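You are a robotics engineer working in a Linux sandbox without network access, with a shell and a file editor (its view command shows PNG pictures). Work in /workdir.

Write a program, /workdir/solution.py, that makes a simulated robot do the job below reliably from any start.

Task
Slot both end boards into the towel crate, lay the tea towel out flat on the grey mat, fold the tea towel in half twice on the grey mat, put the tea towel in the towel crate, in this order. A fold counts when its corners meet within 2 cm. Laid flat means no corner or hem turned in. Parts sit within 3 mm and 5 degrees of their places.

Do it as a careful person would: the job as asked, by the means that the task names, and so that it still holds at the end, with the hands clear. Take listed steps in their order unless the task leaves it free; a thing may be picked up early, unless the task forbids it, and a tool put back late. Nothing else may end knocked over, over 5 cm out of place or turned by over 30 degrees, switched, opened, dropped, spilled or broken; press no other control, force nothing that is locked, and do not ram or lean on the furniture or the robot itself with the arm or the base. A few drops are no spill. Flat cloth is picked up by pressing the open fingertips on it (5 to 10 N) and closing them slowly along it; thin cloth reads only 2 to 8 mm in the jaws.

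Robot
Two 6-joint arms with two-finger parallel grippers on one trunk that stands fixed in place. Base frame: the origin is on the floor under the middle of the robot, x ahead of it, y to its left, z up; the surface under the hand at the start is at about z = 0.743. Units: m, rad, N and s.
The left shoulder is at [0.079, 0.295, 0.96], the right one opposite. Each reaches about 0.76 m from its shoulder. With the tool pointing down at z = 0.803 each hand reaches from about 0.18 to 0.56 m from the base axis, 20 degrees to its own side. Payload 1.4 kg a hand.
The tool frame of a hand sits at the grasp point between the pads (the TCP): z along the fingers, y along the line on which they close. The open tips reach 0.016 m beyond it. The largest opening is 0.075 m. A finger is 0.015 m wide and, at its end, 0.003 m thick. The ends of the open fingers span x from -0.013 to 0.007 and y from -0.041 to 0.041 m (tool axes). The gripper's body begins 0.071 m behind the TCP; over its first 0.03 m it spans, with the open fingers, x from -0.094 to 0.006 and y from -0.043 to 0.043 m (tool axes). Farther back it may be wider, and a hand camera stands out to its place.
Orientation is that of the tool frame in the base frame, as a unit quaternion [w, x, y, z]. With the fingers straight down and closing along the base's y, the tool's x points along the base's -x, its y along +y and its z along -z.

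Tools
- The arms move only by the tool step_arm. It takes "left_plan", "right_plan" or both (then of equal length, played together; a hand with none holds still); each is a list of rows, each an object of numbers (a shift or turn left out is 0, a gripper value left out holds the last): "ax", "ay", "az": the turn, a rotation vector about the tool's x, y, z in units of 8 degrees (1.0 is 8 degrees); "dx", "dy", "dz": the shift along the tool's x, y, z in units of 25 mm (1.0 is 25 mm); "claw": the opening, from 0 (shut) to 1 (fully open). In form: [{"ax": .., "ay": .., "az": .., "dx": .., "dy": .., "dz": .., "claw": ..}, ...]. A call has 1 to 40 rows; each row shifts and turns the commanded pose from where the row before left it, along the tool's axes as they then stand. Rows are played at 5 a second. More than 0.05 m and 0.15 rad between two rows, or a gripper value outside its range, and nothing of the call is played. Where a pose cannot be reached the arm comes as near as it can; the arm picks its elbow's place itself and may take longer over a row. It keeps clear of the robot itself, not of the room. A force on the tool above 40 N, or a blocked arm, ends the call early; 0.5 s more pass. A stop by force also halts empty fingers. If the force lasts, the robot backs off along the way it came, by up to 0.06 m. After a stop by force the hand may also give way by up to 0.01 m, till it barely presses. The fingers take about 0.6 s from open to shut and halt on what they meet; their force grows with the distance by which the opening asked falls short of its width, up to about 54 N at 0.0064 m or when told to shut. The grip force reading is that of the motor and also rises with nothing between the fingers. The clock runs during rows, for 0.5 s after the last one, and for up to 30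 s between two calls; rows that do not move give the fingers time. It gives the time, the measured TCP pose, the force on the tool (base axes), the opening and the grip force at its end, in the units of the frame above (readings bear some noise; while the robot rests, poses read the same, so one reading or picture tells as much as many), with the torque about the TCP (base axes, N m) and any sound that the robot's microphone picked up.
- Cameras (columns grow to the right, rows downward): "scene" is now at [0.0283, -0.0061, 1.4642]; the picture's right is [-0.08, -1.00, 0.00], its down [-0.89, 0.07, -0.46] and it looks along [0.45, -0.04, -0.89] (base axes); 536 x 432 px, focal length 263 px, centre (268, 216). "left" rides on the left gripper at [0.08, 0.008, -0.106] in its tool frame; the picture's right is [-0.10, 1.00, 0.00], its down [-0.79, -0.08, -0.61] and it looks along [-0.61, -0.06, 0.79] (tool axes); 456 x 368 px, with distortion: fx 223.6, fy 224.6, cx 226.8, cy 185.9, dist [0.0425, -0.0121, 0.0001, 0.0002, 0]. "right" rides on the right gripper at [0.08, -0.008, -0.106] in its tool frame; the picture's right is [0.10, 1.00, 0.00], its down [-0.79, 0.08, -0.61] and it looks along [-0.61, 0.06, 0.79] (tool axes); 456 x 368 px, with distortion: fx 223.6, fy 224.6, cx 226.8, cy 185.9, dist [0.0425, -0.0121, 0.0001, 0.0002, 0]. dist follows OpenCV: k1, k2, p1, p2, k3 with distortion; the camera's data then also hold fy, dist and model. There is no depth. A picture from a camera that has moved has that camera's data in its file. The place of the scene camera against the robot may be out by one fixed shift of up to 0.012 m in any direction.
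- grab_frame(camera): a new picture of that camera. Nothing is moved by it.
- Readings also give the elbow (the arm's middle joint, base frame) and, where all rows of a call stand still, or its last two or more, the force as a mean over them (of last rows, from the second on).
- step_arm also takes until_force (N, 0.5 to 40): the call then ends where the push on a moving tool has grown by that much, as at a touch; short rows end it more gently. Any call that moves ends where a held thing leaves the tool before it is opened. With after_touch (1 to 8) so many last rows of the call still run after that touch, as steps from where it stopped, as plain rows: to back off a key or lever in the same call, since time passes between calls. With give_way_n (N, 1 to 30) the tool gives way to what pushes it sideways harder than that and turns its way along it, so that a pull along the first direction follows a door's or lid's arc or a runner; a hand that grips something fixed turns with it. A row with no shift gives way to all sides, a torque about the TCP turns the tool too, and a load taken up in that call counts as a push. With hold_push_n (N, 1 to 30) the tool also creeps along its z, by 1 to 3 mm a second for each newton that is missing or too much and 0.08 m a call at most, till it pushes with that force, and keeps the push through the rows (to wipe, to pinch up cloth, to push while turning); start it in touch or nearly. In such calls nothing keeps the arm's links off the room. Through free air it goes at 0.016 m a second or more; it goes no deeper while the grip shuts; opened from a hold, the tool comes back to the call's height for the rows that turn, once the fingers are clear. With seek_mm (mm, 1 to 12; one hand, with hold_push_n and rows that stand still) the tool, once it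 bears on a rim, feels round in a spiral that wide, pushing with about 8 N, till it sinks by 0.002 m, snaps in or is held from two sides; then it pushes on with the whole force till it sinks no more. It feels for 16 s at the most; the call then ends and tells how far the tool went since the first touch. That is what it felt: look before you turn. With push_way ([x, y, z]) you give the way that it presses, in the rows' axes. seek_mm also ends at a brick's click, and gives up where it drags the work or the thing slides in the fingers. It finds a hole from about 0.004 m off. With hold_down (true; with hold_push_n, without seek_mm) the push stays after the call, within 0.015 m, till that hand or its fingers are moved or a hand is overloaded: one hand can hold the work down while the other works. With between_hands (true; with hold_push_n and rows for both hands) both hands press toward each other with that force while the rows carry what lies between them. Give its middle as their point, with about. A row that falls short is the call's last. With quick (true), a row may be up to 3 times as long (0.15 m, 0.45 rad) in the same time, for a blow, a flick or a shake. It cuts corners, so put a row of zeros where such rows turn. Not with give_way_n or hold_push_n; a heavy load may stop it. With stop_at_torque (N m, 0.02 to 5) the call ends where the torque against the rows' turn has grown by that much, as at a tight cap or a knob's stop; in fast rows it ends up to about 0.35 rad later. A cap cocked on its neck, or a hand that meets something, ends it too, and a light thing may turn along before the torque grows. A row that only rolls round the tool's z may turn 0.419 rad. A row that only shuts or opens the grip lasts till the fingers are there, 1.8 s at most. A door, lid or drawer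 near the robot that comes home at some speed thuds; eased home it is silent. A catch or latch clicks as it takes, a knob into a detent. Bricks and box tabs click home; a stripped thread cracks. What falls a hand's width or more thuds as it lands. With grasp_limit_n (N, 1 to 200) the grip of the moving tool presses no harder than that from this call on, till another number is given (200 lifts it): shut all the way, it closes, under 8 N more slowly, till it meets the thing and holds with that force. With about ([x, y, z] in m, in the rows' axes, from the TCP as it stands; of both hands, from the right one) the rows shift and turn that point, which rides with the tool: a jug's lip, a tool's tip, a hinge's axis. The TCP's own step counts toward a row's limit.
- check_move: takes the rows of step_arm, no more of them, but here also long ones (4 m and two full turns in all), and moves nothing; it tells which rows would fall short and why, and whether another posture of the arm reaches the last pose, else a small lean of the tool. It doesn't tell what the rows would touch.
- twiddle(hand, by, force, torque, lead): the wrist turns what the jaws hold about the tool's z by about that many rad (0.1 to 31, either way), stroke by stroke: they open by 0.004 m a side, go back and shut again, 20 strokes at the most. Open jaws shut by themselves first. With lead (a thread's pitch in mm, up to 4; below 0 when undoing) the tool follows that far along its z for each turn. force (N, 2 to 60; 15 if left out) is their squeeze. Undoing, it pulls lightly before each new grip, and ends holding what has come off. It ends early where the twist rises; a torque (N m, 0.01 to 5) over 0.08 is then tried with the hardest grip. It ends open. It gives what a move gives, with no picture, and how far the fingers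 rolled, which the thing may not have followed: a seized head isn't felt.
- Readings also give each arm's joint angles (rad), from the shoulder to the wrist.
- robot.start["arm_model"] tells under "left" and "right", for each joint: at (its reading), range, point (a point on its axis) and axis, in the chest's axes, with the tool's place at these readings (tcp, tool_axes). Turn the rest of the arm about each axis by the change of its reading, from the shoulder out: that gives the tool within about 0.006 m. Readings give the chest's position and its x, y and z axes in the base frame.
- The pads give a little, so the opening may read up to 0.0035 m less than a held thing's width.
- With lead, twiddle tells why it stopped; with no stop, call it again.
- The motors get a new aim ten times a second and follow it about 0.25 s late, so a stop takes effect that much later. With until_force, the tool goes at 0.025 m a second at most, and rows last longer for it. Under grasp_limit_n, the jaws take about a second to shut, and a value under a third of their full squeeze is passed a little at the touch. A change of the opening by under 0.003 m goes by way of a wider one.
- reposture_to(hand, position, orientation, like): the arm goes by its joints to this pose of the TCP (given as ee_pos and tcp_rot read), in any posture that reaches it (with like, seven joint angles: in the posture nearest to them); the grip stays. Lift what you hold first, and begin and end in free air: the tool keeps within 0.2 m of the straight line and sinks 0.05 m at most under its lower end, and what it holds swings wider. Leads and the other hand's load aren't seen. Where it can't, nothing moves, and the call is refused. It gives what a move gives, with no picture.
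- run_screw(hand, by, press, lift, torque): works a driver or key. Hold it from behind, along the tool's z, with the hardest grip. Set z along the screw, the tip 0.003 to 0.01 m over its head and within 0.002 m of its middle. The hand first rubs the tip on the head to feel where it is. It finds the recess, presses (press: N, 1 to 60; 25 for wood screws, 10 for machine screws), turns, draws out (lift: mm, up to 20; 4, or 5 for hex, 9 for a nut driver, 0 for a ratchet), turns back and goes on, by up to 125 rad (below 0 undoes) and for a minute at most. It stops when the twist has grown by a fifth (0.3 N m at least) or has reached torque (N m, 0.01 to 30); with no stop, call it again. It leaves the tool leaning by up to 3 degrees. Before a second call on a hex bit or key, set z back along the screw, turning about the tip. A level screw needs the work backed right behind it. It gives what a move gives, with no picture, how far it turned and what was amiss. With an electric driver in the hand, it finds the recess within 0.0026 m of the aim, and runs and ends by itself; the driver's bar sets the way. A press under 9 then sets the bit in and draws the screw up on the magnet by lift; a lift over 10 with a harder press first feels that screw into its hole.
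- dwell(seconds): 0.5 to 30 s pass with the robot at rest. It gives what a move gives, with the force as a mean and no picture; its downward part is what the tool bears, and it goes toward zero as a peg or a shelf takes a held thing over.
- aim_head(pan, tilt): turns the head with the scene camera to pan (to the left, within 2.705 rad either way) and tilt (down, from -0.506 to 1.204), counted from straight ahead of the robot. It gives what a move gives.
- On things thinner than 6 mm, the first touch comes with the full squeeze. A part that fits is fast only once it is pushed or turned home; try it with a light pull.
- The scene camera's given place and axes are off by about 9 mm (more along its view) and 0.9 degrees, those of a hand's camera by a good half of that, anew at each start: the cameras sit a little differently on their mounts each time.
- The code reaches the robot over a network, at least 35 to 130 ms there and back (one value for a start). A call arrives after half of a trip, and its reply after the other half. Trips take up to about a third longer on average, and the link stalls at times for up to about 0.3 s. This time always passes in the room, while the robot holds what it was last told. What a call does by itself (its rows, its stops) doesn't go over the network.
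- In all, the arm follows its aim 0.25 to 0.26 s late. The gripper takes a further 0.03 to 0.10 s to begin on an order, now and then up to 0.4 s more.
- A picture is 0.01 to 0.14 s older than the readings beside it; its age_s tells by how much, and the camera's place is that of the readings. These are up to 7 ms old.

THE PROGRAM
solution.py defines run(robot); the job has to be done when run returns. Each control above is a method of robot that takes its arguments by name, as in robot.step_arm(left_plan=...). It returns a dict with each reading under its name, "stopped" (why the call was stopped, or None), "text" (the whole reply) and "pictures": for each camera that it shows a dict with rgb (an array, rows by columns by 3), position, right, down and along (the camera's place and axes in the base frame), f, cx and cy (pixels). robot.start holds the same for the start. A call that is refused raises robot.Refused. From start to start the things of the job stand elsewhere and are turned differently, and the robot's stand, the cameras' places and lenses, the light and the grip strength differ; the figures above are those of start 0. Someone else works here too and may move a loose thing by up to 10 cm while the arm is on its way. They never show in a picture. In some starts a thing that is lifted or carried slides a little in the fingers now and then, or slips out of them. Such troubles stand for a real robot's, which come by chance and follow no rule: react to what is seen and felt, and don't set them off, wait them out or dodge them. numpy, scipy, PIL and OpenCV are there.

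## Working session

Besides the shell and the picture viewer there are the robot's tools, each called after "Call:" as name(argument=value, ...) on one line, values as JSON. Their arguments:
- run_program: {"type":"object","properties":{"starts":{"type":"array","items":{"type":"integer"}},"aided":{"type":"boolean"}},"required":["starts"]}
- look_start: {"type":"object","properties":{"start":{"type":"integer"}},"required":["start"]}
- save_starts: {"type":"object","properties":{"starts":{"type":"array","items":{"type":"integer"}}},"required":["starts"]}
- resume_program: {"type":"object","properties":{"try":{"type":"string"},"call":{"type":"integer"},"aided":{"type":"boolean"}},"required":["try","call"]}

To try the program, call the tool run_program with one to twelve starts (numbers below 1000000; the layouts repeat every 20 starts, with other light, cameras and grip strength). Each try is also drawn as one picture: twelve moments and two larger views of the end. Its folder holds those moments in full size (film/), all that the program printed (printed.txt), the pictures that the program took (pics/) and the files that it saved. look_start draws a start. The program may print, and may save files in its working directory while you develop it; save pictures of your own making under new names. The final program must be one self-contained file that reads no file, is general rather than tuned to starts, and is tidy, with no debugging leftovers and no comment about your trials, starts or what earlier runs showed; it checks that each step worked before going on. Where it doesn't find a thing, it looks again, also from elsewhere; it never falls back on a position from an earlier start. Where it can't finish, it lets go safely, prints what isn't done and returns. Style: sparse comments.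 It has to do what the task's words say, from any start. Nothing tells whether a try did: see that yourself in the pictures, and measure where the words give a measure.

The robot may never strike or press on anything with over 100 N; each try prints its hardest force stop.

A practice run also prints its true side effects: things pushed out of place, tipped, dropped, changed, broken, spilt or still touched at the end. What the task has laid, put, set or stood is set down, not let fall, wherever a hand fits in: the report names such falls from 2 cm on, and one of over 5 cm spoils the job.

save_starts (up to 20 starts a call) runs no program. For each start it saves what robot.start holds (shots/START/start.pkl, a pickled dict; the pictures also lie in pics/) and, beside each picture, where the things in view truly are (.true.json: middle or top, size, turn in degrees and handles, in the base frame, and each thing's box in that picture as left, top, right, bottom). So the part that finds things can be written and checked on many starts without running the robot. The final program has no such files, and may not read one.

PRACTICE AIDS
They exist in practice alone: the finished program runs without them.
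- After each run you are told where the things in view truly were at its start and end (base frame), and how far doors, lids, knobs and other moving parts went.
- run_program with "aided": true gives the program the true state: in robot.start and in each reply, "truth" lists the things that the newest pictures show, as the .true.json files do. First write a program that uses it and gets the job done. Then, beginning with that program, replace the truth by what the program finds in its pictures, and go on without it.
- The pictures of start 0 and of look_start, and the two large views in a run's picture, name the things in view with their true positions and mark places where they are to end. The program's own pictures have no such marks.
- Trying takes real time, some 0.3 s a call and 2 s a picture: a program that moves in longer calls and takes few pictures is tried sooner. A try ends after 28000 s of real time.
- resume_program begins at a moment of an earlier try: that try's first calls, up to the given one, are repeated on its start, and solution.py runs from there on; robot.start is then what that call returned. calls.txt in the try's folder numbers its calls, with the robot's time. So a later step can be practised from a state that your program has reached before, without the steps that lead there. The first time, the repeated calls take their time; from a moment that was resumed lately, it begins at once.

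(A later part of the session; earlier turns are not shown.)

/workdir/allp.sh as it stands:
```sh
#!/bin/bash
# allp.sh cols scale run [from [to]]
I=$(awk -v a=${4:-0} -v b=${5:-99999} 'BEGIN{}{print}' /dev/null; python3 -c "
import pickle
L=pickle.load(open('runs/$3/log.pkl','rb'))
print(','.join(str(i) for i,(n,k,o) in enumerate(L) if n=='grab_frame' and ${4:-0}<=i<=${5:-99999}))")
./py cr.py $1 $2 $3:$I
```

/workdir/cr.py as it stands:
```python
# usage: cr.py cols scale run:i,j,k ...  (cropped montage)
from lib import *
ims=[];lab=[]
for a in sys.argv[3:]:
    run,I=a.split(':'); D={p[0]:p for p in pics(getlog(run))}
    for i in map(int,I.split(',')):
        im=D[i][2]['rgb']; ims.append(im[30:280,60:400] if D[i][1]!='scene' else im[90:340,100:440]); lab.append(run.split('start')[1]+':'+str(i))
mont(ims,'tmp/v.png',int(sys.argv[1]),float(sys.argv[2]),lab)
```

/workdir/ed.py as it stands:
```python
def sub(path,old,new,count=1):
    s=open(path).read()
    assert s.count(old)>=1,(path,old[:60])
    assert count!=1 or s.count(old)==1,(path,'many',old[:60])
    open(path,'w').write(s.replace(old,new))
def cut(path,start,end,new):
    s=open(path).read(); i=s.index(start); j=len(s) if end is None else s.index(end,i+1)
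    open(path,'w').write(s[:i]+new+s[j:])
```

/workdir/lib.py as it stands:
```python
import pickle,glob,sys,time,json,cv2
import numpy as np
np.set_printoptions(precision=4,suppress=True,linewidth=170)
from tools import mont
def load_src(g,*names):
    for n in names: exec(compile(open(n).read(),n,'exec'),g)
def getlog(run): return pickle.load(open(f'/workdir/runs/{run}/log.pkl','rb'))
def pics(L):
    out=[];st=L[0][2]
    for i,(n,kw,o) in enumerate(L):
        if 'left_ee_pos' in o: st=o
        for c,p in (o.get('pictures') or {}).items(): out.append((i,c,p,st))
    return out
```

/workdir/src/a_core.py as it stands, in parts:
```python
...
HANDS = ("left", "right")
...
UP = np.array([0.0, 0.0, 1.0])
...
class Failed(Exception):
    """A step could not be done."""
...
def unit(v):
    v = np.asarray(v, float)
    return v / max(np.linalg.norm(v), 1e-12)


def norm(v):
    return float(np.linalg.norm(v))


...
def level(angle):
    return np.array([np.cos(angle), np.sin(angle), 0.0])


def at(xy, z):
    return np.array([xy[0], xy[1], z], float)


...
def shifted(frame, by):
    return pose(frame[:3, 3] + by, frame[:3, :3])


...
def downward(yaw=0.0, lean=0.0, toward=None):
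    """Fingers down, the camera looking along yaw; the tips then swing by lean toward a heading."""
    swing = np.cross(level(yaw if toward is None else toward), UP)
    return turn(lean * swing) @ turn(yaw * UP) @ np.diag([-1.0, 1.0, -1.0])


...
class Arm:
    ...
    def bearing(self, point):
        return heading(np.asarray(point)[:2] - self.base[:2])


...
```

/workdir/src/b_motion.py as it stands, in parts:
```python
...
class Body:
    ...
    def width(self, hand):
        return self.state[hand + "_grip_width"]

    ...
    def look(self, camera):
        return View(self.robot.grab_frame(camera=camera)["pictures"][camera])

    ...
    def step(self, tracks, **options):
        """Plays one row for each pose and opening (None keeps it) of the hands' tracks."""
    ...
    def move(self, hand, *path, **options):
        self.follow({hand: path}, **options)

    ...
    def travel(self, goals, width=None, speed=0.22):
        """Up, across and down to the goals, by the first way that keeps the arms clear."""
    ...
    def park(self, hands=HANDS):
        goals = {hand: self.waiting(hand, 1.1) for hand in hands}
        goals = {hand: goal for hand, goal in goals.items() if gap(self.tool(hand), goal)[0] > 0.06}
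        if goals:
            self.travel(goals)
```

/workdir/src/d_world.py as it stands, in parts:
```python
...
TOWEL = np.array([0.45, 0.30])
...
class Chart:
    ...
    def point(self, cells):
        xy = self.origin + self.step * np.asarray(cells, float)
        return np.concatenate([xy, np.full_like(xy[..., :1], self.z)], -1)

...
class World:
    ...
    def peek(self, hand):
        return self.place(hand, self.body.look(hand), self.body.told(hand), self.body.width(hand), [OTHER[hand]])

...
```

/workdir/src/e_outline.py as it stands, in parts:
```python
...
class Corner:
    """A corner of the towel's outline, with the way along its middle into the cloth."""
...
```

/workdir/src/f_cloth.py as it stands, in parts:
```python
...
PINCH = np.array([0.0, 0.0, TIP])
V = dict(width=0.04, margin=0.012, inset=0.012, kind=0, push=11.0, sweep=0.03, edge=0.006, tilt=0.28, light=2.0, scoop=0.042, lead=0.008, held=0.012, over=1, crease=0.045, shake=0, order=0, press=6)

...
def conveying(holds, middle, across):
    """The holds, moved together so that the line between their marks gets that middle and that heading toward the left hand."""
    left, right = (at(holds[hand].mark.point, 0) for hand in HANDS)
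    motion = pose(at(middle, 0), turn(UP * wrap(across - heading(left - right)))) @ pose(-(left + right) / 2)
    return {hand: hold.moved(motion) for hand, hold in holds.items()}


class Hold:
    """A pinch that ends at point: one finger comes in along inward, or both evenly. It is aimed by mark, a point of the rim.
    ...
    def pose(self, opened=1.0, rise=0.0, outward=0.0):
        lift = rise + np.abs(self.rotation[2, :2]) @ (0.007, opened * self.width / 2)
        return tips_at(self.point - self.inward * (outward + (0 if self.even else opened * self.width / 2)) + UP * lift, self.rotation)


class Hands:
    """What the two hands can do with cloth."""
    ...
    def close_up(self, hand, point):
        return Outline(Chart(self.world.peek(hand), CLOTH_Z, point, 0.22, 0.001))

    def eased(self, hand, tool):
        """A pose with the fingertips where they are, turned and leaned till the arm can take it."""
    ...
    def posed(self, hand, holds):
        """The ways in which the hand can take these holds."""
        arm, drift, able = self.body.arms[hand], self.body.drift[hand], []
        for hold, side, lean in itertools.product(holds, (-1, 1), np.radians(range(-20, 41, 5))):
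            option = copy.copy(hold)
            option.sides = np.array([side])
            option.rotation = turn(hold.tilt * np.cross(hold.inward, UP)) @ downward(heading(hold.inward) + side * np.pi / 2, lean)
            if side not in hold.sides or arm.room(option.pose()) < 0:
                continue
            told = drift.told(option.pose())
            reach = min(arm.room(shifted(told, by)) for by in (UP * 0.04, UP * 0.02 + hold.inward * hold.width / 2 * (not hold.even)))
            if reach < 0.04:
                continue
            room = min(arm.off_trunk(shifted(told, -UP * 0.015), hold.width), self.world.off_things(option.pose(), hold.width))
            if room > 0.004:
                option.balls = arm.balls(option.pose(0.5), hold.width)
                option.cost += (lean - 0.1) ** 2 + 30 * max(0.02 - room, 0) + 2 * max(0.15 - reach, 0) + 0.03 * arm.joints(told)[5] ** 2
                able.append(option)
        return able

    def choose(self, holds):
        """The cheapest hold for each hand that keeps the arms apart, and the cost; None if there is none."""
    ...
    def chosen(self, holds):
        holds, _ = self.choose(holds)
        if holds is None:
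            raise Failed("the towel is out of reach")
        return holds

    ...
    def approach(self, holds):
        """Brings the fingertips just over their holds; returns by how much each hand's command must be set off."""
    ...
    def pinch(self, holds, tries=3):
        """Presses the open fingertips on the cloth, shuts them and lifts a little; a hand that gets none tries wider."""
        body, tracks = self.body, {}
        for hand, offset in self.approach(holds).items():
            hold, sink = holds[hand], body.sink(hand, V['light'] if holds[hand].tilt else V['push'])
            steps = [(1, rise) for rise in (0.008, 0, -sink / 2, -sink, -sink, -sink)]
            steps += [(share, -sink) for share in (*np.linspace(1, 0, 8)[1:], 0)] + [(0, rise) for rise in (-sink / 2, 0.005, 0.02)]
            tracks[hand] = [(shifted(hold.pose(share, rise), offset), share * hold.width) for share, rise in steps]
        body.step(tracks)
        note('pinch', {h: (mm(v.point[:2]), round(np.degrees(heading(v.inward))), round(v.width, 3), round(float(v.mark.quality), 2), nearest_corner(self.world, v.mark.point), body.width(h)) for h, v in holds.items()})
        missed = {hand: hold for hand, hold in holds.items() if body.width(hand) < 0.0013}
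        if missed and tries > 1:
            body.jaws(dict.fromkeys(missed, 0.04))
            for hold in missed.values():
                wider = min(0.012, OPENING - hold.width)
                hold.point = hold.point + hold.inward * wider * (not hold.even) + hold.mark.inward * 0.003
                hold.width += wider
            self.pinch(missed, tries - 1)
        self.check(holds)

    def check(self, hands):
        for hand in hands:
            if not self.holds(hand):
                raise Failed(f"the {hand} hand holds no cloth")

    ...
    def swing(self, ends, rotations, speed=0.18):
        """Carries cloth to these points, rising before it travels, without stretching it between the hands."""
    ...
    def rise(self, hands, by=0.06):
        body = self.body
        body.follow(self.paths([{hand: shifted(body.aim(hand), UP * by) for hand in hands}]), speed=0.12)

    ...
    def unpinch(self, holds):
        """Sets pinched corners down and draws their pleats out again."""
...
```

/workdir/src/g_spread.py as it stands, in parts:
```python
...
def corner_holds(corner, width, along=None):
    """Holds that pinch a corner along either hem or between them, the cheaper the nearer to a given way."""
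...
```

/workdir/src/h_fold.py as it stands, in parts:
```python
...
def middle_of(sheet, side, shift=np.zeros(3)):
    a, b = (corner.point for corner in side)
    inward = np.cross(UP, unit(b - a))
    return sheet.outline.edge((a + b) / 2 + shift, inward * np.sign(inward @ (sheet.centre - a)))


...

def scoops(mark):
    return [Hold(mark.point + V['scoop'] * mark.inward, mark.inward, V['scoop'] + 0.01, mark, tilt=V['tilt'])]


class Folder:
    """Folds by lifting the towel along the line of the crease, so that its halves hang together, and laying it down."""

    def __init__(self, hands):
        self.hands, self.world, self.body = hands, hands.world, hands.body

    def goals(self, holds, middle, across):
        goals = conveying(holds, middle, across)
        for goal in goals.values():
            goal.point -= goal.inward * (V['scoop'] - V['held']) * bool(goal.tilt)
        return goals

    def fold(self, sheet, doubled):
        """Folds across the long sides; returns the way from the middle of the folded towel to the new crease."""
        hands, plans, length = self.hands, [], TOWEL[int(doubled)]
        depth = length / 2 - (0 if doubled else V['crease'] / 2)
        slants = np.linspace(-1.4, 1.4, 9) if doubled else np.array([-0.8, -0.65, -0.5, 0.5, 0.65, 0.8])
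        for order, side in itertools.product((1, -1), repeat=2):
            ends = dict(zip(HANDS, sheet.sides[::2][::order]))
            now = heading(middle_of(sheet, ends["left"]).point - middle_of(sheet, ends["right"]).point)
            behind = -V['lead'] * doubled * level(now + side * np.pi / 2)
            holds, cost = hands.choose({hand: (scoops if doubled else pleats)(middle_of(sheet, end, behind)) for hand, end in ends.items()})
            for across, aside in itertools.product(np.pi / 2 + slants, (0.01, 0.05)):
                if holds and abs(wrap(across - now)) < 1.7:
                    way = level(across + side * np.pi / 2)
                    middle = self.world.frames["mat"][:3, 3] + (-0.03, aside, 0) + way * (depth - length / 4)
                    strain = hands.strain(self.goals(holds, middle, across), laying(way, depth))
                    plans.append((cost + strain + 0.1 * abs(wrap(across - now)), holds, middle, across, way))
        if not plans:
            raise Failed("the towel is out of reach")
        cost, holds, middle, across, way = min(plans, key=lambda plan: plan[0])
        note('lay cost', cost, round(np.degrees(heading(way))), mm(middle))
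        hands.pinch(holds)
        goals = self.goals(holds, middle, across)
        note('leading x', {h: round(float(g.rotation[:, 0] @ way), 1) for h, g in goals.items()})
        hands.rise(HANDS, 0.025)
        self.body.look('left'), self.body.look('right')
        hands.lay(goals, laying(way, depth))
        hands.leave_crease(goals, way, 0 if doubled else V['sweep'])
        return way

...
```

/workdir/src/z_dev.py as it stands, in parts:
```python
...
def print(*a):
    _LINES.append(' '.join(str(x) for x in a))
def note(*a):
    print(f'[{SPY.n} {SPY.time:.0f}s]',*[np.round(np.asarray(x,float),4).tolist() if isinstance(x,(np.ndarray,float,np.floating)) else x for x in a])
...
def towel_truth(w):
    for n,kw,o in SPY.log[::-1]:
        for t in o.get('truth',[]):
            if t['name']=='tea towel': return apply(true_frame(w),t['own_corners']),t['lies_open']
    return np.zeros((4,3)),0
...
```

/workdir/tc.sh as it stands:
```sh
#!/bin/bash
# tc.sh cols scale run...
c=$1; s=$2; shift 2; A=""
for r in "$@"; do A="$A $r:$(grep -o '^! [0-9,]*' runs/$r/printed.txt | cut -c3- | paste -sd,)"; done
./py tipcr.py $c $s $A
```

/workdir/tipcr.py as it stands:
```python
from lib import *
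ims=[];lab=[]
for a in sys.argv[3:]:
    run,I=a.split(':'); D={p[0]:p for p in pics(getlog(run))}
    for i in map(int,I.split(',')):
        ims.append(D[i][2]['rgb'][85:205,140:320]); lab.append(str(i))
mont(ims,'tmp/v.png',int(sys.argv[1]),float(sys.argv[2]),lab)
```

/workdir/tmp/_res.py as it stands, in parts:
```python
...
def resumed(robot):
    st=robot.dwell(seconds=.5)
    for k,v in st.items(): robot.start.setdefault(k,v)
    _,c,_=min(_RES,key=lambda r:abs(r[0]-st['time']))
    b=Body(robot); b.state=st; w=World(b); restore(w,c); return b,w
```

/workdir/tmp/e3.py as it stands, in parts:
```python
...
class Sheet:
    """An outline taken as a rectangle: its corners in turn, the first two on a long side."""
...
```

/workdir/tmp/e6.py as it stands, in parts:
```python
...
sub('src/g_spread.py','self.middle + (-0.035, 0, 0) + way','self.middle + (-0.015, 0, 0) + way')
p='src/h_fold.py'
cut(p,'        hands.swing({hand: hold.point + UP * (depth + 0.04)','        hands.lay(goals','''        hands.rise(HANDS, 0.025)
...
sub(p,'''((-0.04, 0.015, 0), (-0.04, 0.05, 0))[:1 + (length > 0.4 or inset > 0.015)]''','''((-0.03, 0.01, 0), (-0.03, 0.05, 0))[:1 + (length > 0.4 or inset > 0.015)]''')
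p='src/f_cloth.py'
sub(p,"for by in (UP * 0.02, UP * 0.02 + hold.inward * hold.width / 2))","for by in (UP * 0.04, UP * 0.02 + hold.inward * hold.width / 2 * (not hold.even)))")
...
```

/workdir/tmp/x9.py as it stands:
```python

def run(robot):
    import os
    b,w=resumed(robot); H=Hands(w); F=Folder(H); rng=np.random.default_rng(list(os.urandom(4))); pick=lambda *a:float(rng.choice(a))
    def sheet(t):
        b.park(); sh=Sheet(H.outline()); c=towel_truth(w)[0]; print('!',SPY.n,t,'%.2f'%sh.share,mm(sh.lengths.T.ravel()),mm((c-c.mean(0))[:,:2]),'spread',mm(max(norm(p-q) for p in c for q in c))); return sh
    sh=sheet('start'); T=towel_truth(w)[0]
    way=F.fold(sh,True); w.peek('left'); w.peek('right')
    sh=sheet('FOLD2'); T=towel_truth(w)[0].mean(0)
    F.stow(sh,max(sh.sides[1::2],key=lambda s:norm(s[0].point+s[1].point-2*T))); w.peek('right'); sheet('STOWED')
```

View /workdir/tmp/v.png

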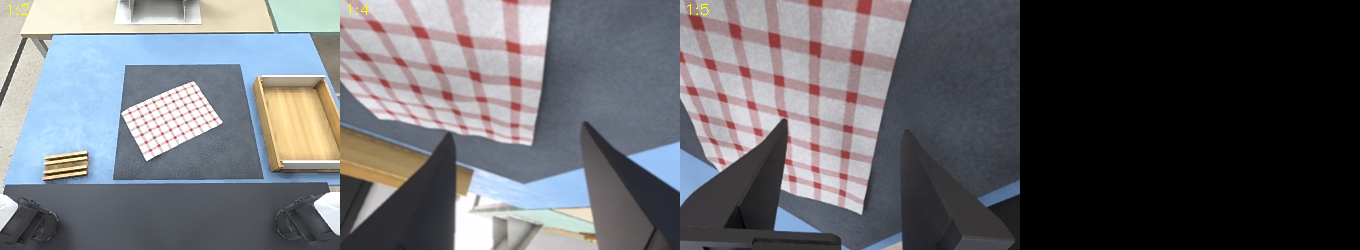

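```bash
cd /workdir; cat calls.py; python3 -c "
import pickle,numpy as np
for r,I in (('024_start1',(3,6,7)),('022_start6',range(30,37))):
  L=pickle.load(open(f'runs/{r}/log.pkl','rb'))
  for i in I:
    n,k,o=L[i]
    if n=='step_arm': print(i,{h:len(v) for h,v in k.items()},*[o['right_'+x] for x in ('ee_pos','tcp_rot','wrist_force','ft_torque','grip_width','joint angles')],o['stopped'])
print(pickle.load(open(f'runs/024_start1/log.pkl','rb'))[7][2]['text'][:900])
"
```

```text
# usage: calls.py run from to
from lib import *
L=getlog(sys.argv[1])
for i in range(int(sys.argv[2]),int(sys.argv[3])+1):
    n,kw,o=L[i]
    if n=='grab_frame': print(i,kw['camera']); continue
    H=[h for h in('left','right') if h+'_plan' in kw]
    print(i,o['time'],*[f"{h[0]}{len(kw[h+'_plan'])} {np.int32(np.round(np.array(o[h+'_ee_pos'])*1000)).tolist()} w{o[h+'_grip_width']} g{o[h+'_grip_force']} F{np.int32(o[h+'_wrist_force']).tolist()}" for h in H],(o['stopped'] or '')[:70],[f'{k}:{str(o[k])[:110]}' for k in o if 'reach' in k or 'sound' in k] or '')
3 {'left_plan': 26, 'right_plan': 26} [0.354, -0.076, 0.813] [-0.125, 0.855, -0.503, 0.011] [0.3, 0.5, 2.4] [-0.07, 0.09, 0.0] 0.075 [0.744, 0.386, 0.0, 2.082, 0.426, 1.52, -1.328] None
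6 {'left_plan': 3, 'right_plan': 3} [0.3514, -0.0772, 0.7833] [-0.126, 0.855, -0.503, 0.011] [0.1, -0.2, 1.0] [-0.01, 0.02, 0.0] 0.0521 [0.747, 0.454, 0.0, 2.133, 0.305, 1.52, -1.325] None
7 {'left_plan': 17, 'right_plan': 17} [0.3516, -0.0786, 0.7603] [-0.12, 0.855, -0.504, 0.011] [-1.2, -1.0, 0.7] [0.03, 0.0, 0.02] 0.0367 [0.744, 0.525, 0.0, 2.14, 0.241, 1.52, -1.326] stopped in row 8 (right hand): the force on the tool passed its limit at 40 N (the readings are from after the stop); the commanded pose is now the measured one
30 {'right_plan': 18} [0.1856, -0.5601, 0.9758] [0.02, 0.541, 0.841, -0.005] [2.8, -4.1, 0.5] [0.05, -0.05, 0.07] 0.0551 [-1.131, 0.195, 0.0, 1.621, 1.286, 1.557, 0.014] None
31 {'right_plan': 11} [0.314, -0.234, 0.8295] [0.143, 0.323, 0.92, 0.166] [-0.5, 0.6, 2.0] [-0.06, 0.07, -0.02] 0.075 [0.01, -0.038, 0.0, 2.583, 0.206, 1.36, 0.728] None
33 {'right_plan': 3} [0.3121, -0.2342, 0.7977] [0.14, 0.321, 0.922, 0.164] [0.4, 0.9, 0.7] [-0.02, 0.01, -0.01] 0.0549 [0.01, 0.086, 0.0, 2.635, 0.037, 1.361, 0.721] None
34 {'right_plan': 5} [0.3128, -0.2368, 0.7748] [0.14, 0.321, 0.922, 0.165] [-2.6, -0.3, 9.3] [-0.3, 0.29, -0.06] 0.055 [-0.002, 0.195, 0.0, 2.66, -0.096, 1.354, 0.709] None
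36 {'right_plan': 6} [0.3075, -0.2419, 0.7659] [0.123, 0.33, 0.928, 0.118] [-10.4, -11.2, 27.6] [-0.42, 0.38, 0.1] 0.0173 [0.03, 0.225, 0.0, 2.628, -0.031, 1.442, 0.733] None
time: 537.9
left_ee_pos: [0.5246, 0.0122, 0.7749]
left_tcp_rot: [0.191, 0.471, 0.822, -0.256]
left_wrist_force: [-3.7, 0.8, -0.2]
left_ft_torque: [-0.05, -0.02, 0.02]
left_grip_width: 0.0367
left_grip_force: 0.0
left_joint angles: [0.431, 1.098, 0.0, 1.037, 0.63, 1.028, -0.504]
left_elbow: [0.292, 0.1953, 1.0798]
right_ee_pos: [0.3516, -0.0786, 0.7603]
right_tcp_rot: [-0.12, 0.855, -0.504, 0.011]
right_wrist_force: [-1.2, -1.0, 0.7]
right_ft_torque: [0.03, 0.0, 0.02]
right_grip_width: 0.0367
right_grip_force: 0.2
right_joint angles: [0.744, 0.525, 0.0, 2.14, 0.241, 1.52, -1.326]
right_elbow: [0.1685, -0.1972, 1.1898]
left joints allow a turn about the tool's z of: [1.571, -2.618]
right joints allow a turn about the tool's z of: [3.491, -0.698]
chest position: [0.0002, 0.0002, 0.9599]
chest axes: [[1.0, 0.0, 0.0], [0.0, 1.0, 0.0], [0.0, 0.0, 1.0]]
head pan, tilt: [0.0, 1.1]
stops so far: 
```

View /workdir/runs/024_start1/film.png

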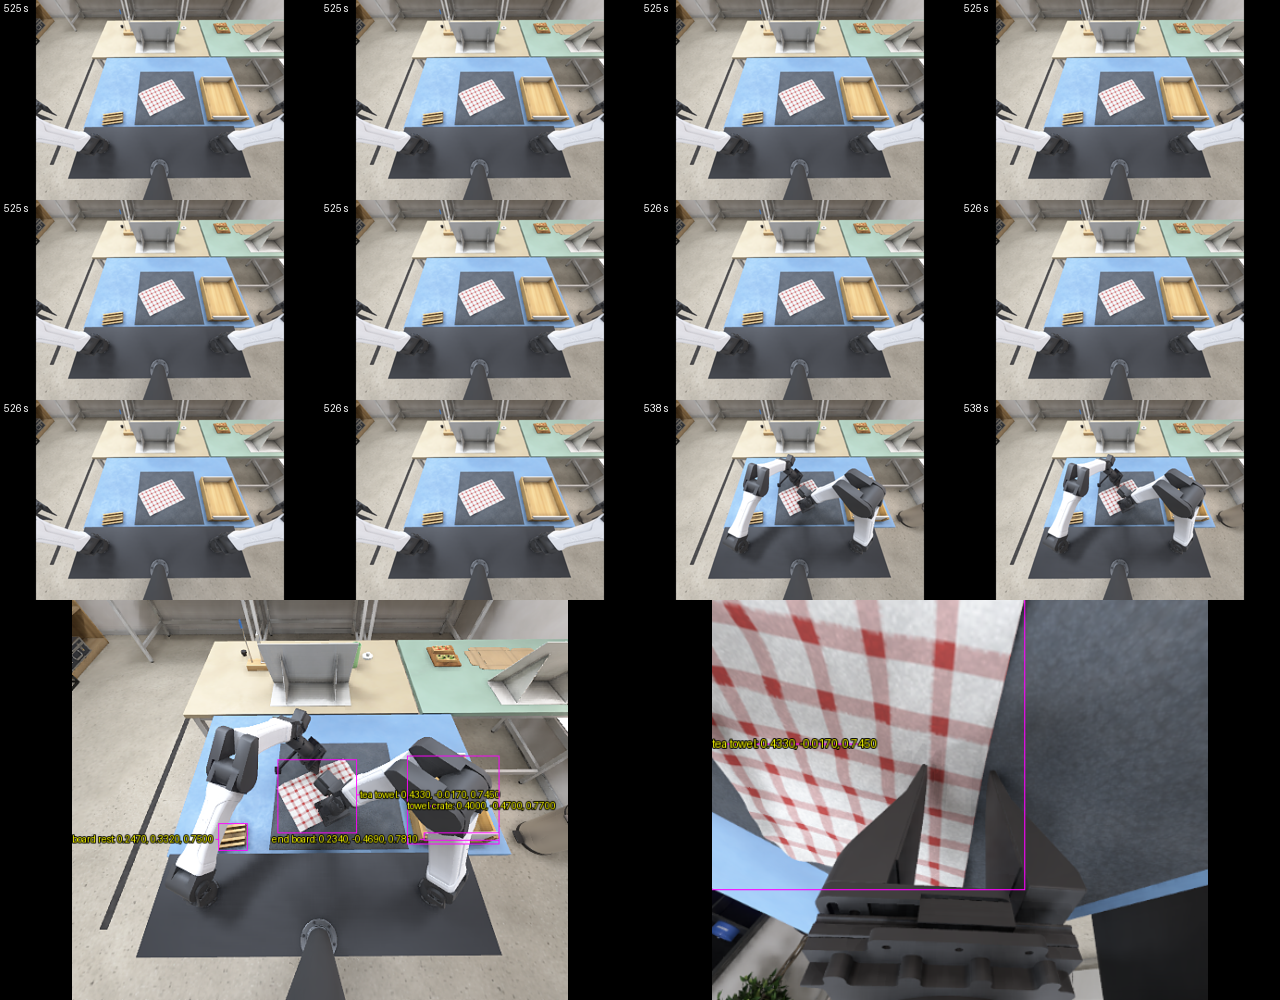

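```bash
cd /workdir && python3 - <<'EOF'
from ed import *
f='src/f_cloth.py'
sub(f,"V['light'] if holds[hand].tilt else V['push']","V['light'] if holds[hand].tilt > 0.1 else V['push']")
sub(f,"                able.append(option)","                option.cost += 10 * hold.tilt * max(hold.inward @ level(arm.bearing(hold.point)) - 0.3, 0)\n                able.append(option)")
f='src/h_fold.py'
cut(f,"def scoops","class Folder",'''def scoops(mark):
    return [Hold(mark.point + V['scoop'] * mark.inward, mark.inward, V['scoop'] + 0.01, mark, tilt=V['tilt'])]


def nips(mark):
    return [Hold(mark.point + V['nip'] * mark.inward, mark.inward, V['nip'] + 0.008, mark, tilt=0.04)]


''')
sub(f,"goal.point -= goal.inward * (V['scoop'] - V['held']) * bool(goal.tilt)","goal.point -= goal.inward * (V['scoop'] - V['held']) * (goal.tilt > 0.1)")
sub(f,"def fold(self, sheet, doubled):","def fold(self, sheet, crease=None):")
sub(f,"hands, plans, length = self.hands, [], TOWEL[int(doubled)]","hands, plans, doubled = self.hands, [], crease is not None\n        length = TOWEL[int(doubled)]")
sub(f,"            holds, cost = hands.choose({hand: (scoops if doubled else pleats)(middle_of(sheet, end, behind)) for hand, end in ends.items()})",
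"""            marks = {hand: middle_of(sheet, end, behind) for hand, end in ends.items()}
            holds, cost = hands.choose({hand: (pleats if not doubled else scoops if mark.inward @ crease > 0 else nips)(mark)
                                        for hand, mark in marks.items()})""")
sub('src/f_cloth.py',"held=0.012,","held=0.02, nip=0.028,")
sub('tmp/x9.py',"F.fold(sh,True)","F.fold(sh,unit(sh.centre-T.mean(0)))")
EOF
./mkres tmp/x9.py 018_start1:274 018_start6:237
```

```text
(no output)
```

Call:
resume_program(try="018_start1", call=274, aided=true)

```text
start 1: the program ran to its end; ended at 575 s after 27 calls; force stops 0; side effects: none; picture: runs/025_start1/film.png
truly, at the start (base frame, m): end board middle [0.223, 0.329, 0.778], turned -82.0 degrees; end board middle [0.273, 0.336, 0.778], turned -82.0 degrees; tea towel middle [0.498, 0.309, 0.759], its own corners [[0.451, 0.386, 0.741], [0.403, 0.274, 0.741], [0.595, 0.3, 0.741], [0.554, 0.376, 0.741]], 24% lying open; grey mat top [0.445, -0.07, 0.743], turned -90.0 degrees; towel crate top [0.405, -0.465, 0.748], turned -90.0 degrees; board rest middle [0.248, 0.332, 0.75], turned -82.0 degrees
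truly, at the end (base frame, m): end board middle [0.234, -0.469, 0.781], turned 90.0 degrees; end board middle [0.564, -0.473, 0.781], turned -90.0 degrees; tea towel middle [0.428, -0.319, 0.774], its own corners [[0.439, -0.424, 0.751], [0.485, -0.421, 0.751], [0.512, -0.204, 0.744], [0.389, -0.127, 0.744]], 27% lying open; grey mat top [0.445, -0.07, 0.743], turned -90.0 degrees; towel crate top [0.4, -0.47, 0.748], turned -91.0 degrees; board rest middle [0.247, 0.332, 0.75], turned -82.0 degrees; towel crate middle [0.4, -0.47, 0.77], turned -91.0 degrees
! 2 start 0.52 [310, 319, 215, 216] [[-72, 139], [74, -140], [74, -140], [-75, 141]] spread 318
! 19 FOLD2 0.35 [131, 251, 214, 197] [[8, 49], [28, 76], [19, -112], [-55, -12]] spread 188
CRASH                for count, points in enumerate(stops, 1)]), speed=speed)
                            ^^^^^^^^^^^^^^^^^^^^^^^^^^^^^^^^^^^^^^^^^^^^^^^^^^^^^^^^
  File "solution.py", line 373, in follow
    self.step({hand: [(tool, widths[hand]) for tool in path] for hand, path in paths.items()}, **options)
    ~~~~~~~~~^^^^^^^^^^^^^^^^^^^^^^^^^^^^^^^^^^^^^^^^^^^^^^^^^^^^^^^^^^^^^^^^^^^^^^^^^^^^^^^^^^^^^^^^^^^^
  File "solution.py", line 365, in step
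    raise Halted(reason)
<run_path>.Halted: stopped in row 15 (right hand): the held thing left the tool; the commanded pose is now the measured one

wall 93 cpu 4
```

```bash
cd /workdir; grep -v '^!' runs/025_start1/out.txt | cut -c1-250;  ./allp.sh 4 1 025_start1 3
```

```text
[2 526s] lay cost 0.604 140 [360, 37, 740]
[7 539s] pinch {'left': ([497, 12], -152, 0.052, 0.0, 'c1:131', 0.0016), 'right': ([365, -56], 28, 0.036, 0.0, 'c1:244', 0.0017)}
[7 539s] leading x {'left': 0.9, 'right': -1.0}
[12 542s] hanging [[564, -46, 768], [606, -64, 819], [584, -159, 744], [460, -73, 744]] 0.2
[23 568s] pinch {'right': ([390, 35], -66, 0.052, 0.0, 'c0:157', 0.0079)}
[26 571s] lifted [[480, 20, 930], [421, 12, 950], [509, -169, 744], [446, -64, 744]] 0.15
CRASH                for count, points in enumerate(stops, 1)]), speed=speed)
                            ^^^^^^^^^^^^^^^^^^^^^^^^^^^^^^^^^^^^^^^^^^^^^^^^^^^^^^^^
  File "solution.py", line 373, in follow
    self.step({hand: [(tool, widths[hand]) for tool in path] for hand, path in paths.items()}, **options)
    ~~~~~~~~~^^^^^^^^^^^^^^^^^^^^^^^^^^^^^^^^^^^^^^^^^^^^^^^^^^^^^^^^^^^^^^^^^^^^^^^^^^^^^^^^^^^^^^^^^^^^
  File "solution.py", line 365, in step
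    raise Halted(reason)
<run_path>.Halted: stopped in row 15 (right hand): the held thing left the tool; the commanded pose is now the measured one
```

View /workdir/tmp/v.png

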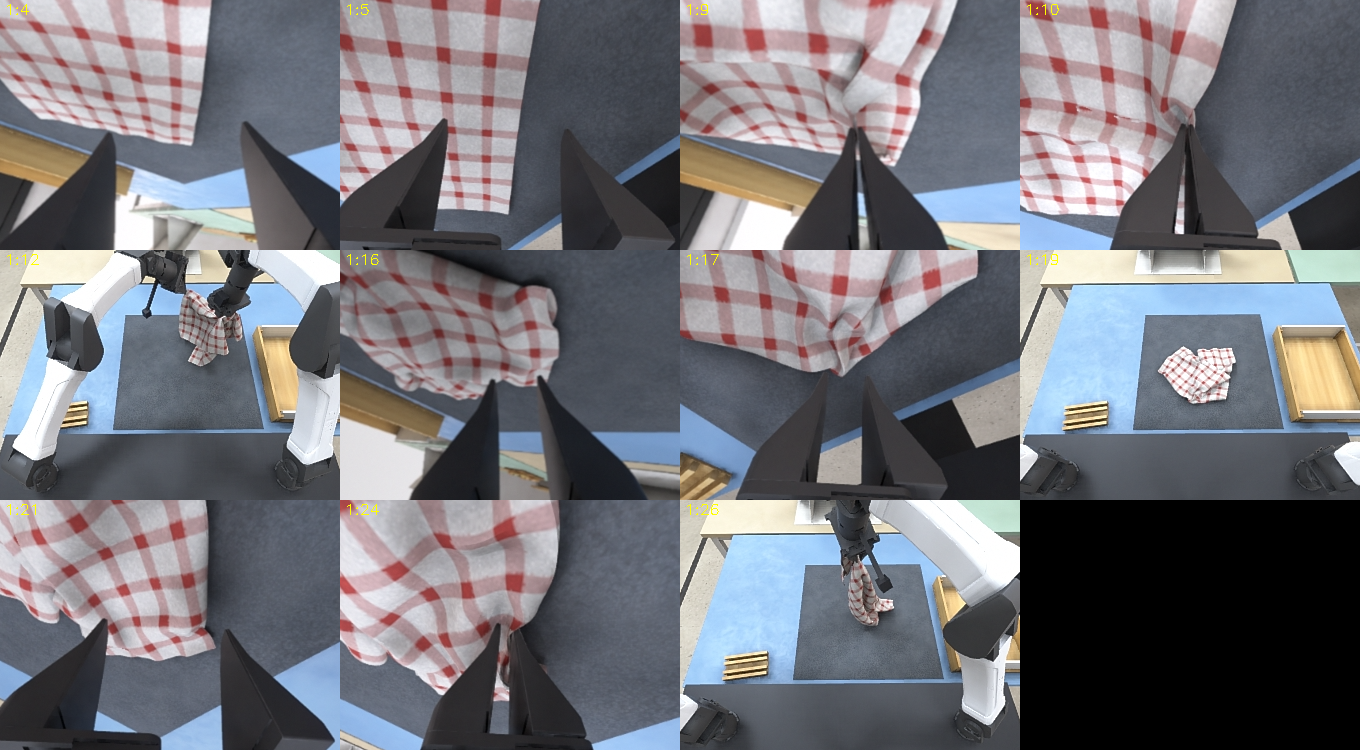

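```bash
cd /workdir && python3 - <<'EOF'
from ed import *
f='src/f_cloth.py'
sub(f,"light=2.0, scoop=0.042","light=4.0, scoop=0.045")
sub(f,"np.linspace(1, 0, 8)[1:], 0)]","np.linspace(1, 0, 11)[1:], 0)]")
sub(f,"    def check(self, hands):",'''    def scoop(self, hand, hold):
        """Takes up all layers at an edge: where one stays on the ground, the rest is put back and it is tried again."""
        body = self.body
        for _ in range(4):
            self.pinch({hand: hold})
            body.move(hand, self.eased(hand, hold.pose(0, 0.05, 0.005)), speed=0.08)
            outline = self.close_up(hand, hold.mark.point)
            offsets = (outline.chart.points - hold.mark.point) @ np.array([hold.inward, np.cross(UP, hold.inward)]).T
            place = (np.abs(offsets - (0.009, 0)) < (0.007, 0.015)).all(-1) & outline.chart.seen
            note('scooped', place.sum(), (place & outline.mask).sum())
            if (place & outline.mask).sum() < 0.3 * place.sum():
                return
            body.step({hand: [(hold.pose(*step), step[0] * hold.width) for step in
                              ((0, 0.03, 0.012), (0, 0.01, 0.02), (0, 0.004, 0.025), (0.4, 0.004, 0.025), (0.4, 0.004, 0.035), (0.4, 0.03, 0.035))]})
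        raise Failed("a layer of the towel stays behind")

    def check(self, hands):''')
f='src/h_fold.py'
sub(f,"""        hands.pinch(holds)
        goals = self.goals""","""        hands.pinch({hand: hold for hand, hold in holds.items() if hold.tilt < 0.1})
        for hand, hold in holds.items():
            if hold.tilt > 0.1:
                hands.scoop(hand, hold)
        goals = self.goals""")
sub(f,"""        hands.pinch(holds)
        self.body.look('right')""","""        hands.scoop("right", holds["right"])""")
sub('tmp/x9.py',"    way=F.fold(","""    cs=sorted(sh.corners,key=lambda c:-norm(c.point-T.mean(0)))[:2]; cs.sort(key=lambda c:-c.point[1])
    holds=H.chosen({h:corner_holds(c,.03) for h,c in zip(HANDS,cs)}); H.pinch(holds)
    g=conveying(holds,np.array([.4,-.02,0])+.1125*level(np.pi+.8),np.pi/2+.8); g=H.choose({h:[x] for h,x in g.items()})[0] or g
    H.swing({h:x.point+UP*.015 for h,x in g.items()},{h:x.rotation for h,x in g.items()},.06); H.unpinch(g)
    sh=sheet('moved'); T=towel_truth(w)[0]
    way=F.fold(""")
EOF
./mkres tmp/x9.py 018_start1:274 018_start6:237
```

```text
(no output)
```

Call:
resume_program(try="018_start1", call=274, aided=true)

```text
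start 1: the program ran to its end; ended at 636 s after 61 calls; force stops 0; side effects: none; picture: runs/026_start1/film.png
truly, at the start (base frame, m): end board middle [0.223, 0.329, 0.778], turned -82.0 degrees; end board middle [0.273, 0.336, 0.778], turned -82.0 degrees; tea towel middle [0.498, 0.309, 0.759], its own corners [[0.451, 0.386, 0.741], [0.403, 0.274, 0.741], [0.595, 0.3, 0.741], [0.554, 0.376, 0.741]], 24% lying open; grey mat top [0.445, -0.07, 0.743], turned -90.0 degrees; towel crate top [0.405, -0.465, 0.748], turned -90.0 degrees; board rest middle [0.248, 0.332, 0.75], turned -82.0 degrees
truly, at the end (base frame, m): end board middle [0.234, -0.469, 0.781], turned 90.0 degrees; end board middle [0.564, -0.473, 0.781], turned -90.0 degrees; tea towel middle [0.385, -0.469, 0.753], its own corners [[0.469, -0.54, 0.749], [0.464, -0.523, 0.755], [0.45, -0.552, 0.764], [0.502, -0.542, 0.749]], 28% lying open; grey mat top [0.445, -0.07, 0.743], turned -90.0 degrees; towel crate top [0.4, -0.47, 0.748], turned -91.0 degrees; board rest middle [0.247, 0.332, 0.75], turned -82.0 degrees; towel crate middle [0.4, -0.47, 0.77], turned -91.0 degrees
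! 2 start 0.52 [310, 319, 215, 216] [[-72, 139], [74, -140], [74, -140], [-75, 141]] spread 318
! 17 moved 0.52 [298, 315, 193, 230] [[-127, 119], [87, -110], [105, -136], [-66, 128]] spread 345
! 44 FOLD2 0.24 [183, 228, 139, 142] [[-13, -44], [-18, 17], [-1, 24], [31, 2]] spread 70
! 61 STOWED 0.30 [200, 245, 138, 177] [[-2, -1], [-7, 16], [-21, -13], [31, -3]] spread 55
wall 237 cpu 6
```

```bash
cd /workdir; grep  '^\[' runs/026_start1/out.txt | cut -c1-250;  ./allp.sh 5 .85 026_start1 9
```

```text
[7 538s] pinch {'left': ([303, 85], 29, 0.03, 0.93, 'c0:197', 0.0016), 'right': ([396, -153], 119, 0.03, 0.91, 'c1:211', 0.0)}
[12 546s] pinch {'right': ([388, -141], 119, 0.042, 0.91, 'c1:192', 0.0022)}
[17 558s] lay cost 0.518 160 [347, 14, 740]
[21 568s] pinch {'right': ([351, -76], 40, 0.036, 0.0, 'c1:241', 0.002)}
[25 579s] pinch {'left': ([475, 3], -147, 0.055, 0.0, 'c1:104', 0.0)}
[30 588s] pinch {'left': ([450, -12], -147, 0.067, 0.0, 'c1:82', 0.0024)}
[32 589s] scooped 421 0
[32 589s] leading x {'left': 0.9, 'right': 1.0}
[37 592s] hanging [[529, 2, 762], [631, 10, 889], [627, 16, 846], [574, 31, 784]] 0.2
[48 615s] pinch {'right': ([379, -69], 58, 0.055, 0.0, 'c0:175', 0.0026)}
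[50 616s] scooped 419 0
[52 620s] lifted [[460, -39, 887], [467, -4, 862], [471, -33, 832], [466, -38, 835]] 0.07
[55 625s] hanging [[628, -519, 894], [669, -511, 876], [646, -530, 842], [639, -527, 844]] 0.09
```

View /workdir/tmp/v.png

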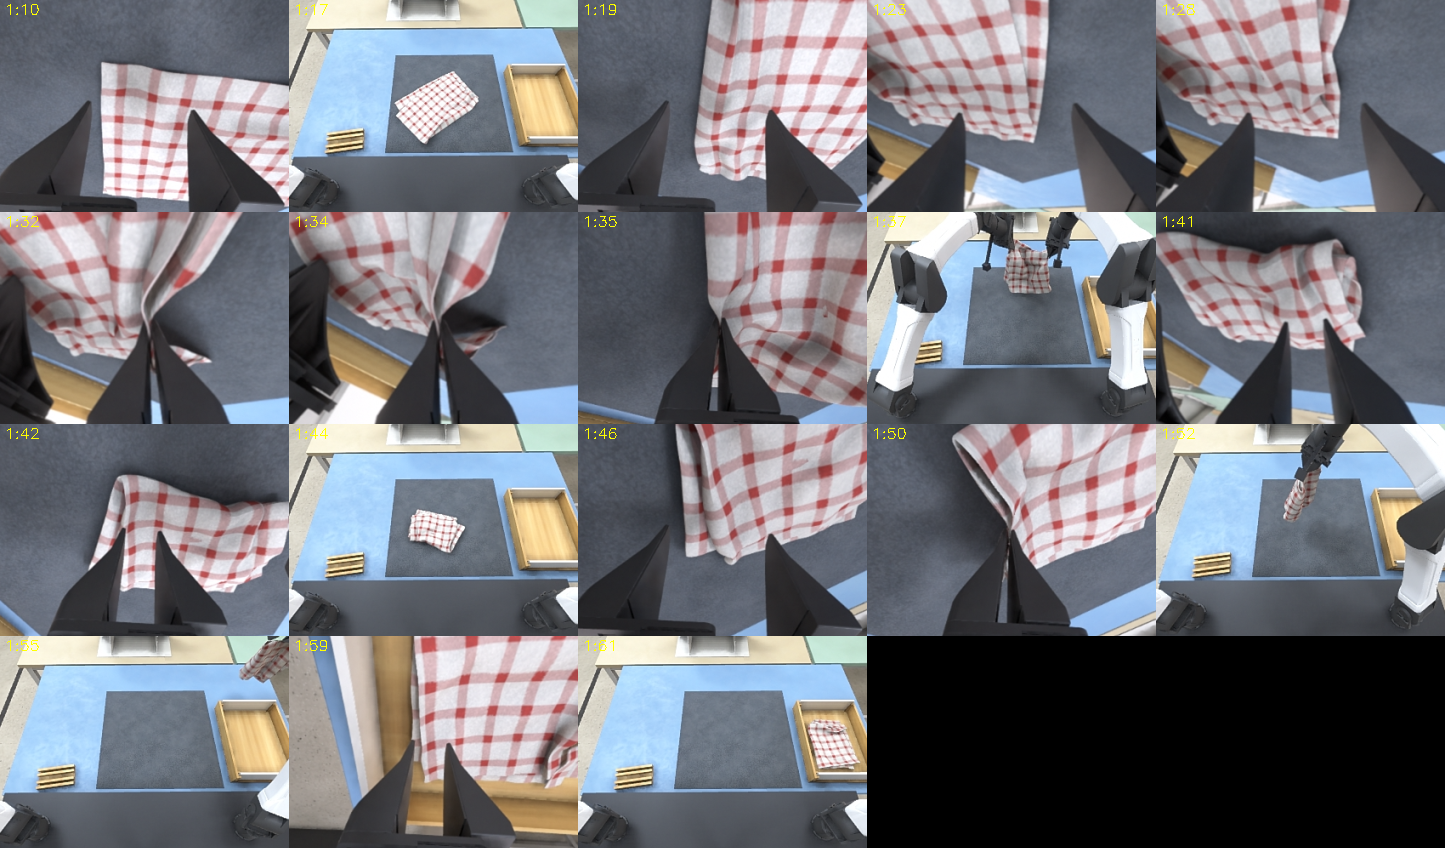

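```bash
cd /workdir && cat > tmp/x8.py <<'EOF'

def run(robot):
    import os
    b,w=resumed(robot); H=Hands(w); rng=np.random.default_rng(list(os.urandom(4))); pick=lambda *a:float(rng.choice(a))
    sh=Sheet(H.outline()); T=towel_truth(w)[0]
    d=lambda c:np.linalg.norm((T-c.point)[:,:2],axis=1).min()
    sides=sorted(sh.sides,key=lambda s:d(s[0])+d(s[1]))[:3]
    VARS=[(.014,.005,9),(0,.008,24),(0,.008,3),(0,.0,9)]; VARS=VARS*3
    if sh.lengths.max()<.4: VARS=VARS[3:]
    for k,(a,c) in enumerate(sides):
        n=int(norm(a.point-c.point)/.14)
        for s in (np.arange(n)+.5)/n:
            inward=middle_of(sh,(a,c)).inward; mark=Corner(a.point+s*(c.point-a.point),inward,0.)
            try:
                b.park()
                holds,cost=min((H.choose({h:[Hold(mark.point,np.cross(UP,inward),.05,mark,even=True)]}) for h in HANDS),key=lambda o:o[1])
                if not holds: continue
                (h,hold),=holds.items()
                if abs(hold.rotation[2,0])>.5: continue
                back,inset,push=VARS.pop(0)
                off=H.approach(holds)[h]; R=hold.rotation; low=.007*R[:,0]*(-np.sign(R[2,0]) if abs(R[2,0])>.05 else np.sign(R[:,0]@inward)); off=off-at(low,0)
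                P=lambda q,r,i:(shifted(hold.pose(q,r),off+i*inward),q*hold.width); N=[]
                if back:
                    s=b.sink(h,4); b.step({h:[P(1,r,i) for r,i in ((.008,.018),(0,.018),(-s,.018),(-s,.018),(-s,.018+back/2),(-s,.021+back),(-s,.021+back),(.005,.018+back),(.015,.01),(.012,inset))]})
                sink=b.sink(h,push)
                b.step({h:[P(1,r,inset) for r in (.008,0,-sink/2,-sink,-sink)]}); b.look(h); N.append(SPY.n)
                b.step({h:[P(q,-sink,inset) for q in np.linspace(1,.4,8)]}); b.look(h); N.append(SPY.n)
                b.step({h:[P(q,r,inset) for q,r in ((.3,-sink),(.2,-sink),(.1,-sink),(0,-sink),(0,-sink),(0,0),(0,.02))]})
                b.move(h,shifted(hold.pose(0,.04),inward*.02),speed=.05); b.look(h); N.append(SPY.n); print('!',','.join(map(str,N)),back,inset,push,'lean out',round(np.degrees(R[:,2]@inward)),b.width(h))
                b.move(h,hold.pose(0,.002),speed=.05); b.step({h:[P(q,-.004,inset) for q in(0,.3,.6,1,1)]}); H.rise([h])
            except Failed as e: note('failed',e)
    if sh.lengths.max()>.4:
        b.travel({'left':pose((.4,.09,.93),downward(np.pi/2,.2,-np.pi/2)),'right':pose((.4,-.07,.88),downward(0,.4,np.pi/2))},width={'left':.075,'right':0}); w.peek('left'); note('side')
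EOF
./mkres tmp/x8.py 018_start1:274 018_start6:237
```

```text
(no output)
```

Call:
resume_program(try="018_start6", call=237, aided=true)

```text
start 6: the program ran to its end; ended at 634 s after 76 calls; force stops 0; side effects: none; picture: runs/027_start6/film.png
truly, at the start (base frame, m): end board middle [0.275, 0.32, 0.778], turned -83.0 degrees; end board middle [0.324, 0.327, 0.778], turned -83.0 degrees; tea towel middle [0.498, 0.309, 0.759], its own corners [[0.451, 0.386, 0.741], [0.403, 0.274, 0.741], [0.595, 0.3, 0.741], [0.554, 0.376, 0.741]], 24% lying open; grey mat top [0.445, -0.07, 0.743], turned -90.0 degrees; towel crate top [0.405, -0.465, 0.748], turned -90.0 degrees; board rest middle [0.3, 0.324, 0.75], turned -83.0 degrees
truly, at the end (base frame, m): end board middle [0.24, -0.464, 0.781], turned 90.0 degrees; end board middle [0.57, -0.466, 0.781], turned 90.0 degrees; tea towel middle [0.433, -0.076, 0.748], its own corners [[0.612, 0.023, 0.744], [0.601, 0.06, 0.75], [0.38, -0.282, 0.751], [0.401, -0.277, 0.744]], 47% lying open; grey mat top [0.445, -0.07, 0.743], turned -90.0 degrees; board rest middle [0.299, 0.323, 0.75], turned -82.0 degrees; towel crate middle [0.405, -0.465, 0.77], turned -90.0 degrees
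! 8,10,13 0.014 0.005 9 lean out -5 0.0002
! 22,24,27 0 0.008 24 lean out -5 0.0026
! 36,38,41 0 0.008 3 lean out -24 0.0017
! 50,52,55 0 0.0 9 lean out 5 0.0027
! 65,67,71 0.014 0.005 9 lean out -5 0.0002
wall 289 cpu 4
```

Call:
resume_program(try="018_start1", call=274, aided=true)

```text
start 1: the program ran to its end; ended at 628 s after 58 calls; force stops 0; side effects: none; picture: runs/028_start1/film.png
truly, at the start (base frame, m): end board middle [0.223, 0.329, 0.778], turned -82.0 degrees; end board middle [0.273, 0.336, 0.778], turned -82.0 degrees; tea towel middle [0.498, 0.309, 0.759], its own corners [[0.451, 0.386, 0.741], [0.403, 0.274, 0.741], [0.595, 0.3, 0.741], [0.554, 0.376, 0.741]], 24% lying open; grey mat top [0.445, -0.07, 0.743], turned -90.0 degrees; towel crate top [0.405, -0.465, 0.748], turned -90.0 degrees; board rest middle [0.248, 0.332, 0.75], turned -82.0 degrees
truly, at the end (base frame, m): end board middle [0.234, -0.469, 0.781], turned 90.0 degrees; tea towel middle [0.432, -0.014, 0.746], its own corners [[0.435, 0.16, 0.746], [0.592, -0.09, 0.744], [0.591, -0.117, 0.744], [0.448, 0.168, 0.744]], 49% lying open; grey mat top [0.445, -0.07, 0.743], turned -90.0 degrees; board rest middle [0.247, 0.332, 0.75], turned -82.0 degrees; towel crate middle [0.4, -0.47, 0.77], turned -91.0 degrees
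! 7,9,12 0 0.0 9 lean out -24 0.0002
! 22,24,27 0.014 0.005 9 lean out -5 0.0018
! 36,38,41 0 0.008 24 lean out 5 0.0019
! 50,52,55 0 0.008 3 lean out -5 0.0001
wall 162 cpu 3
```

```bash
cd /workdir; ./tc.sh 6 1.4 027_start6 028_start1; tail -2 runs/027_start6/out.txt
```

```text
! 65,67,71 0.014 0.005 9 lean out -5 0.0002
[76 634s] side
```

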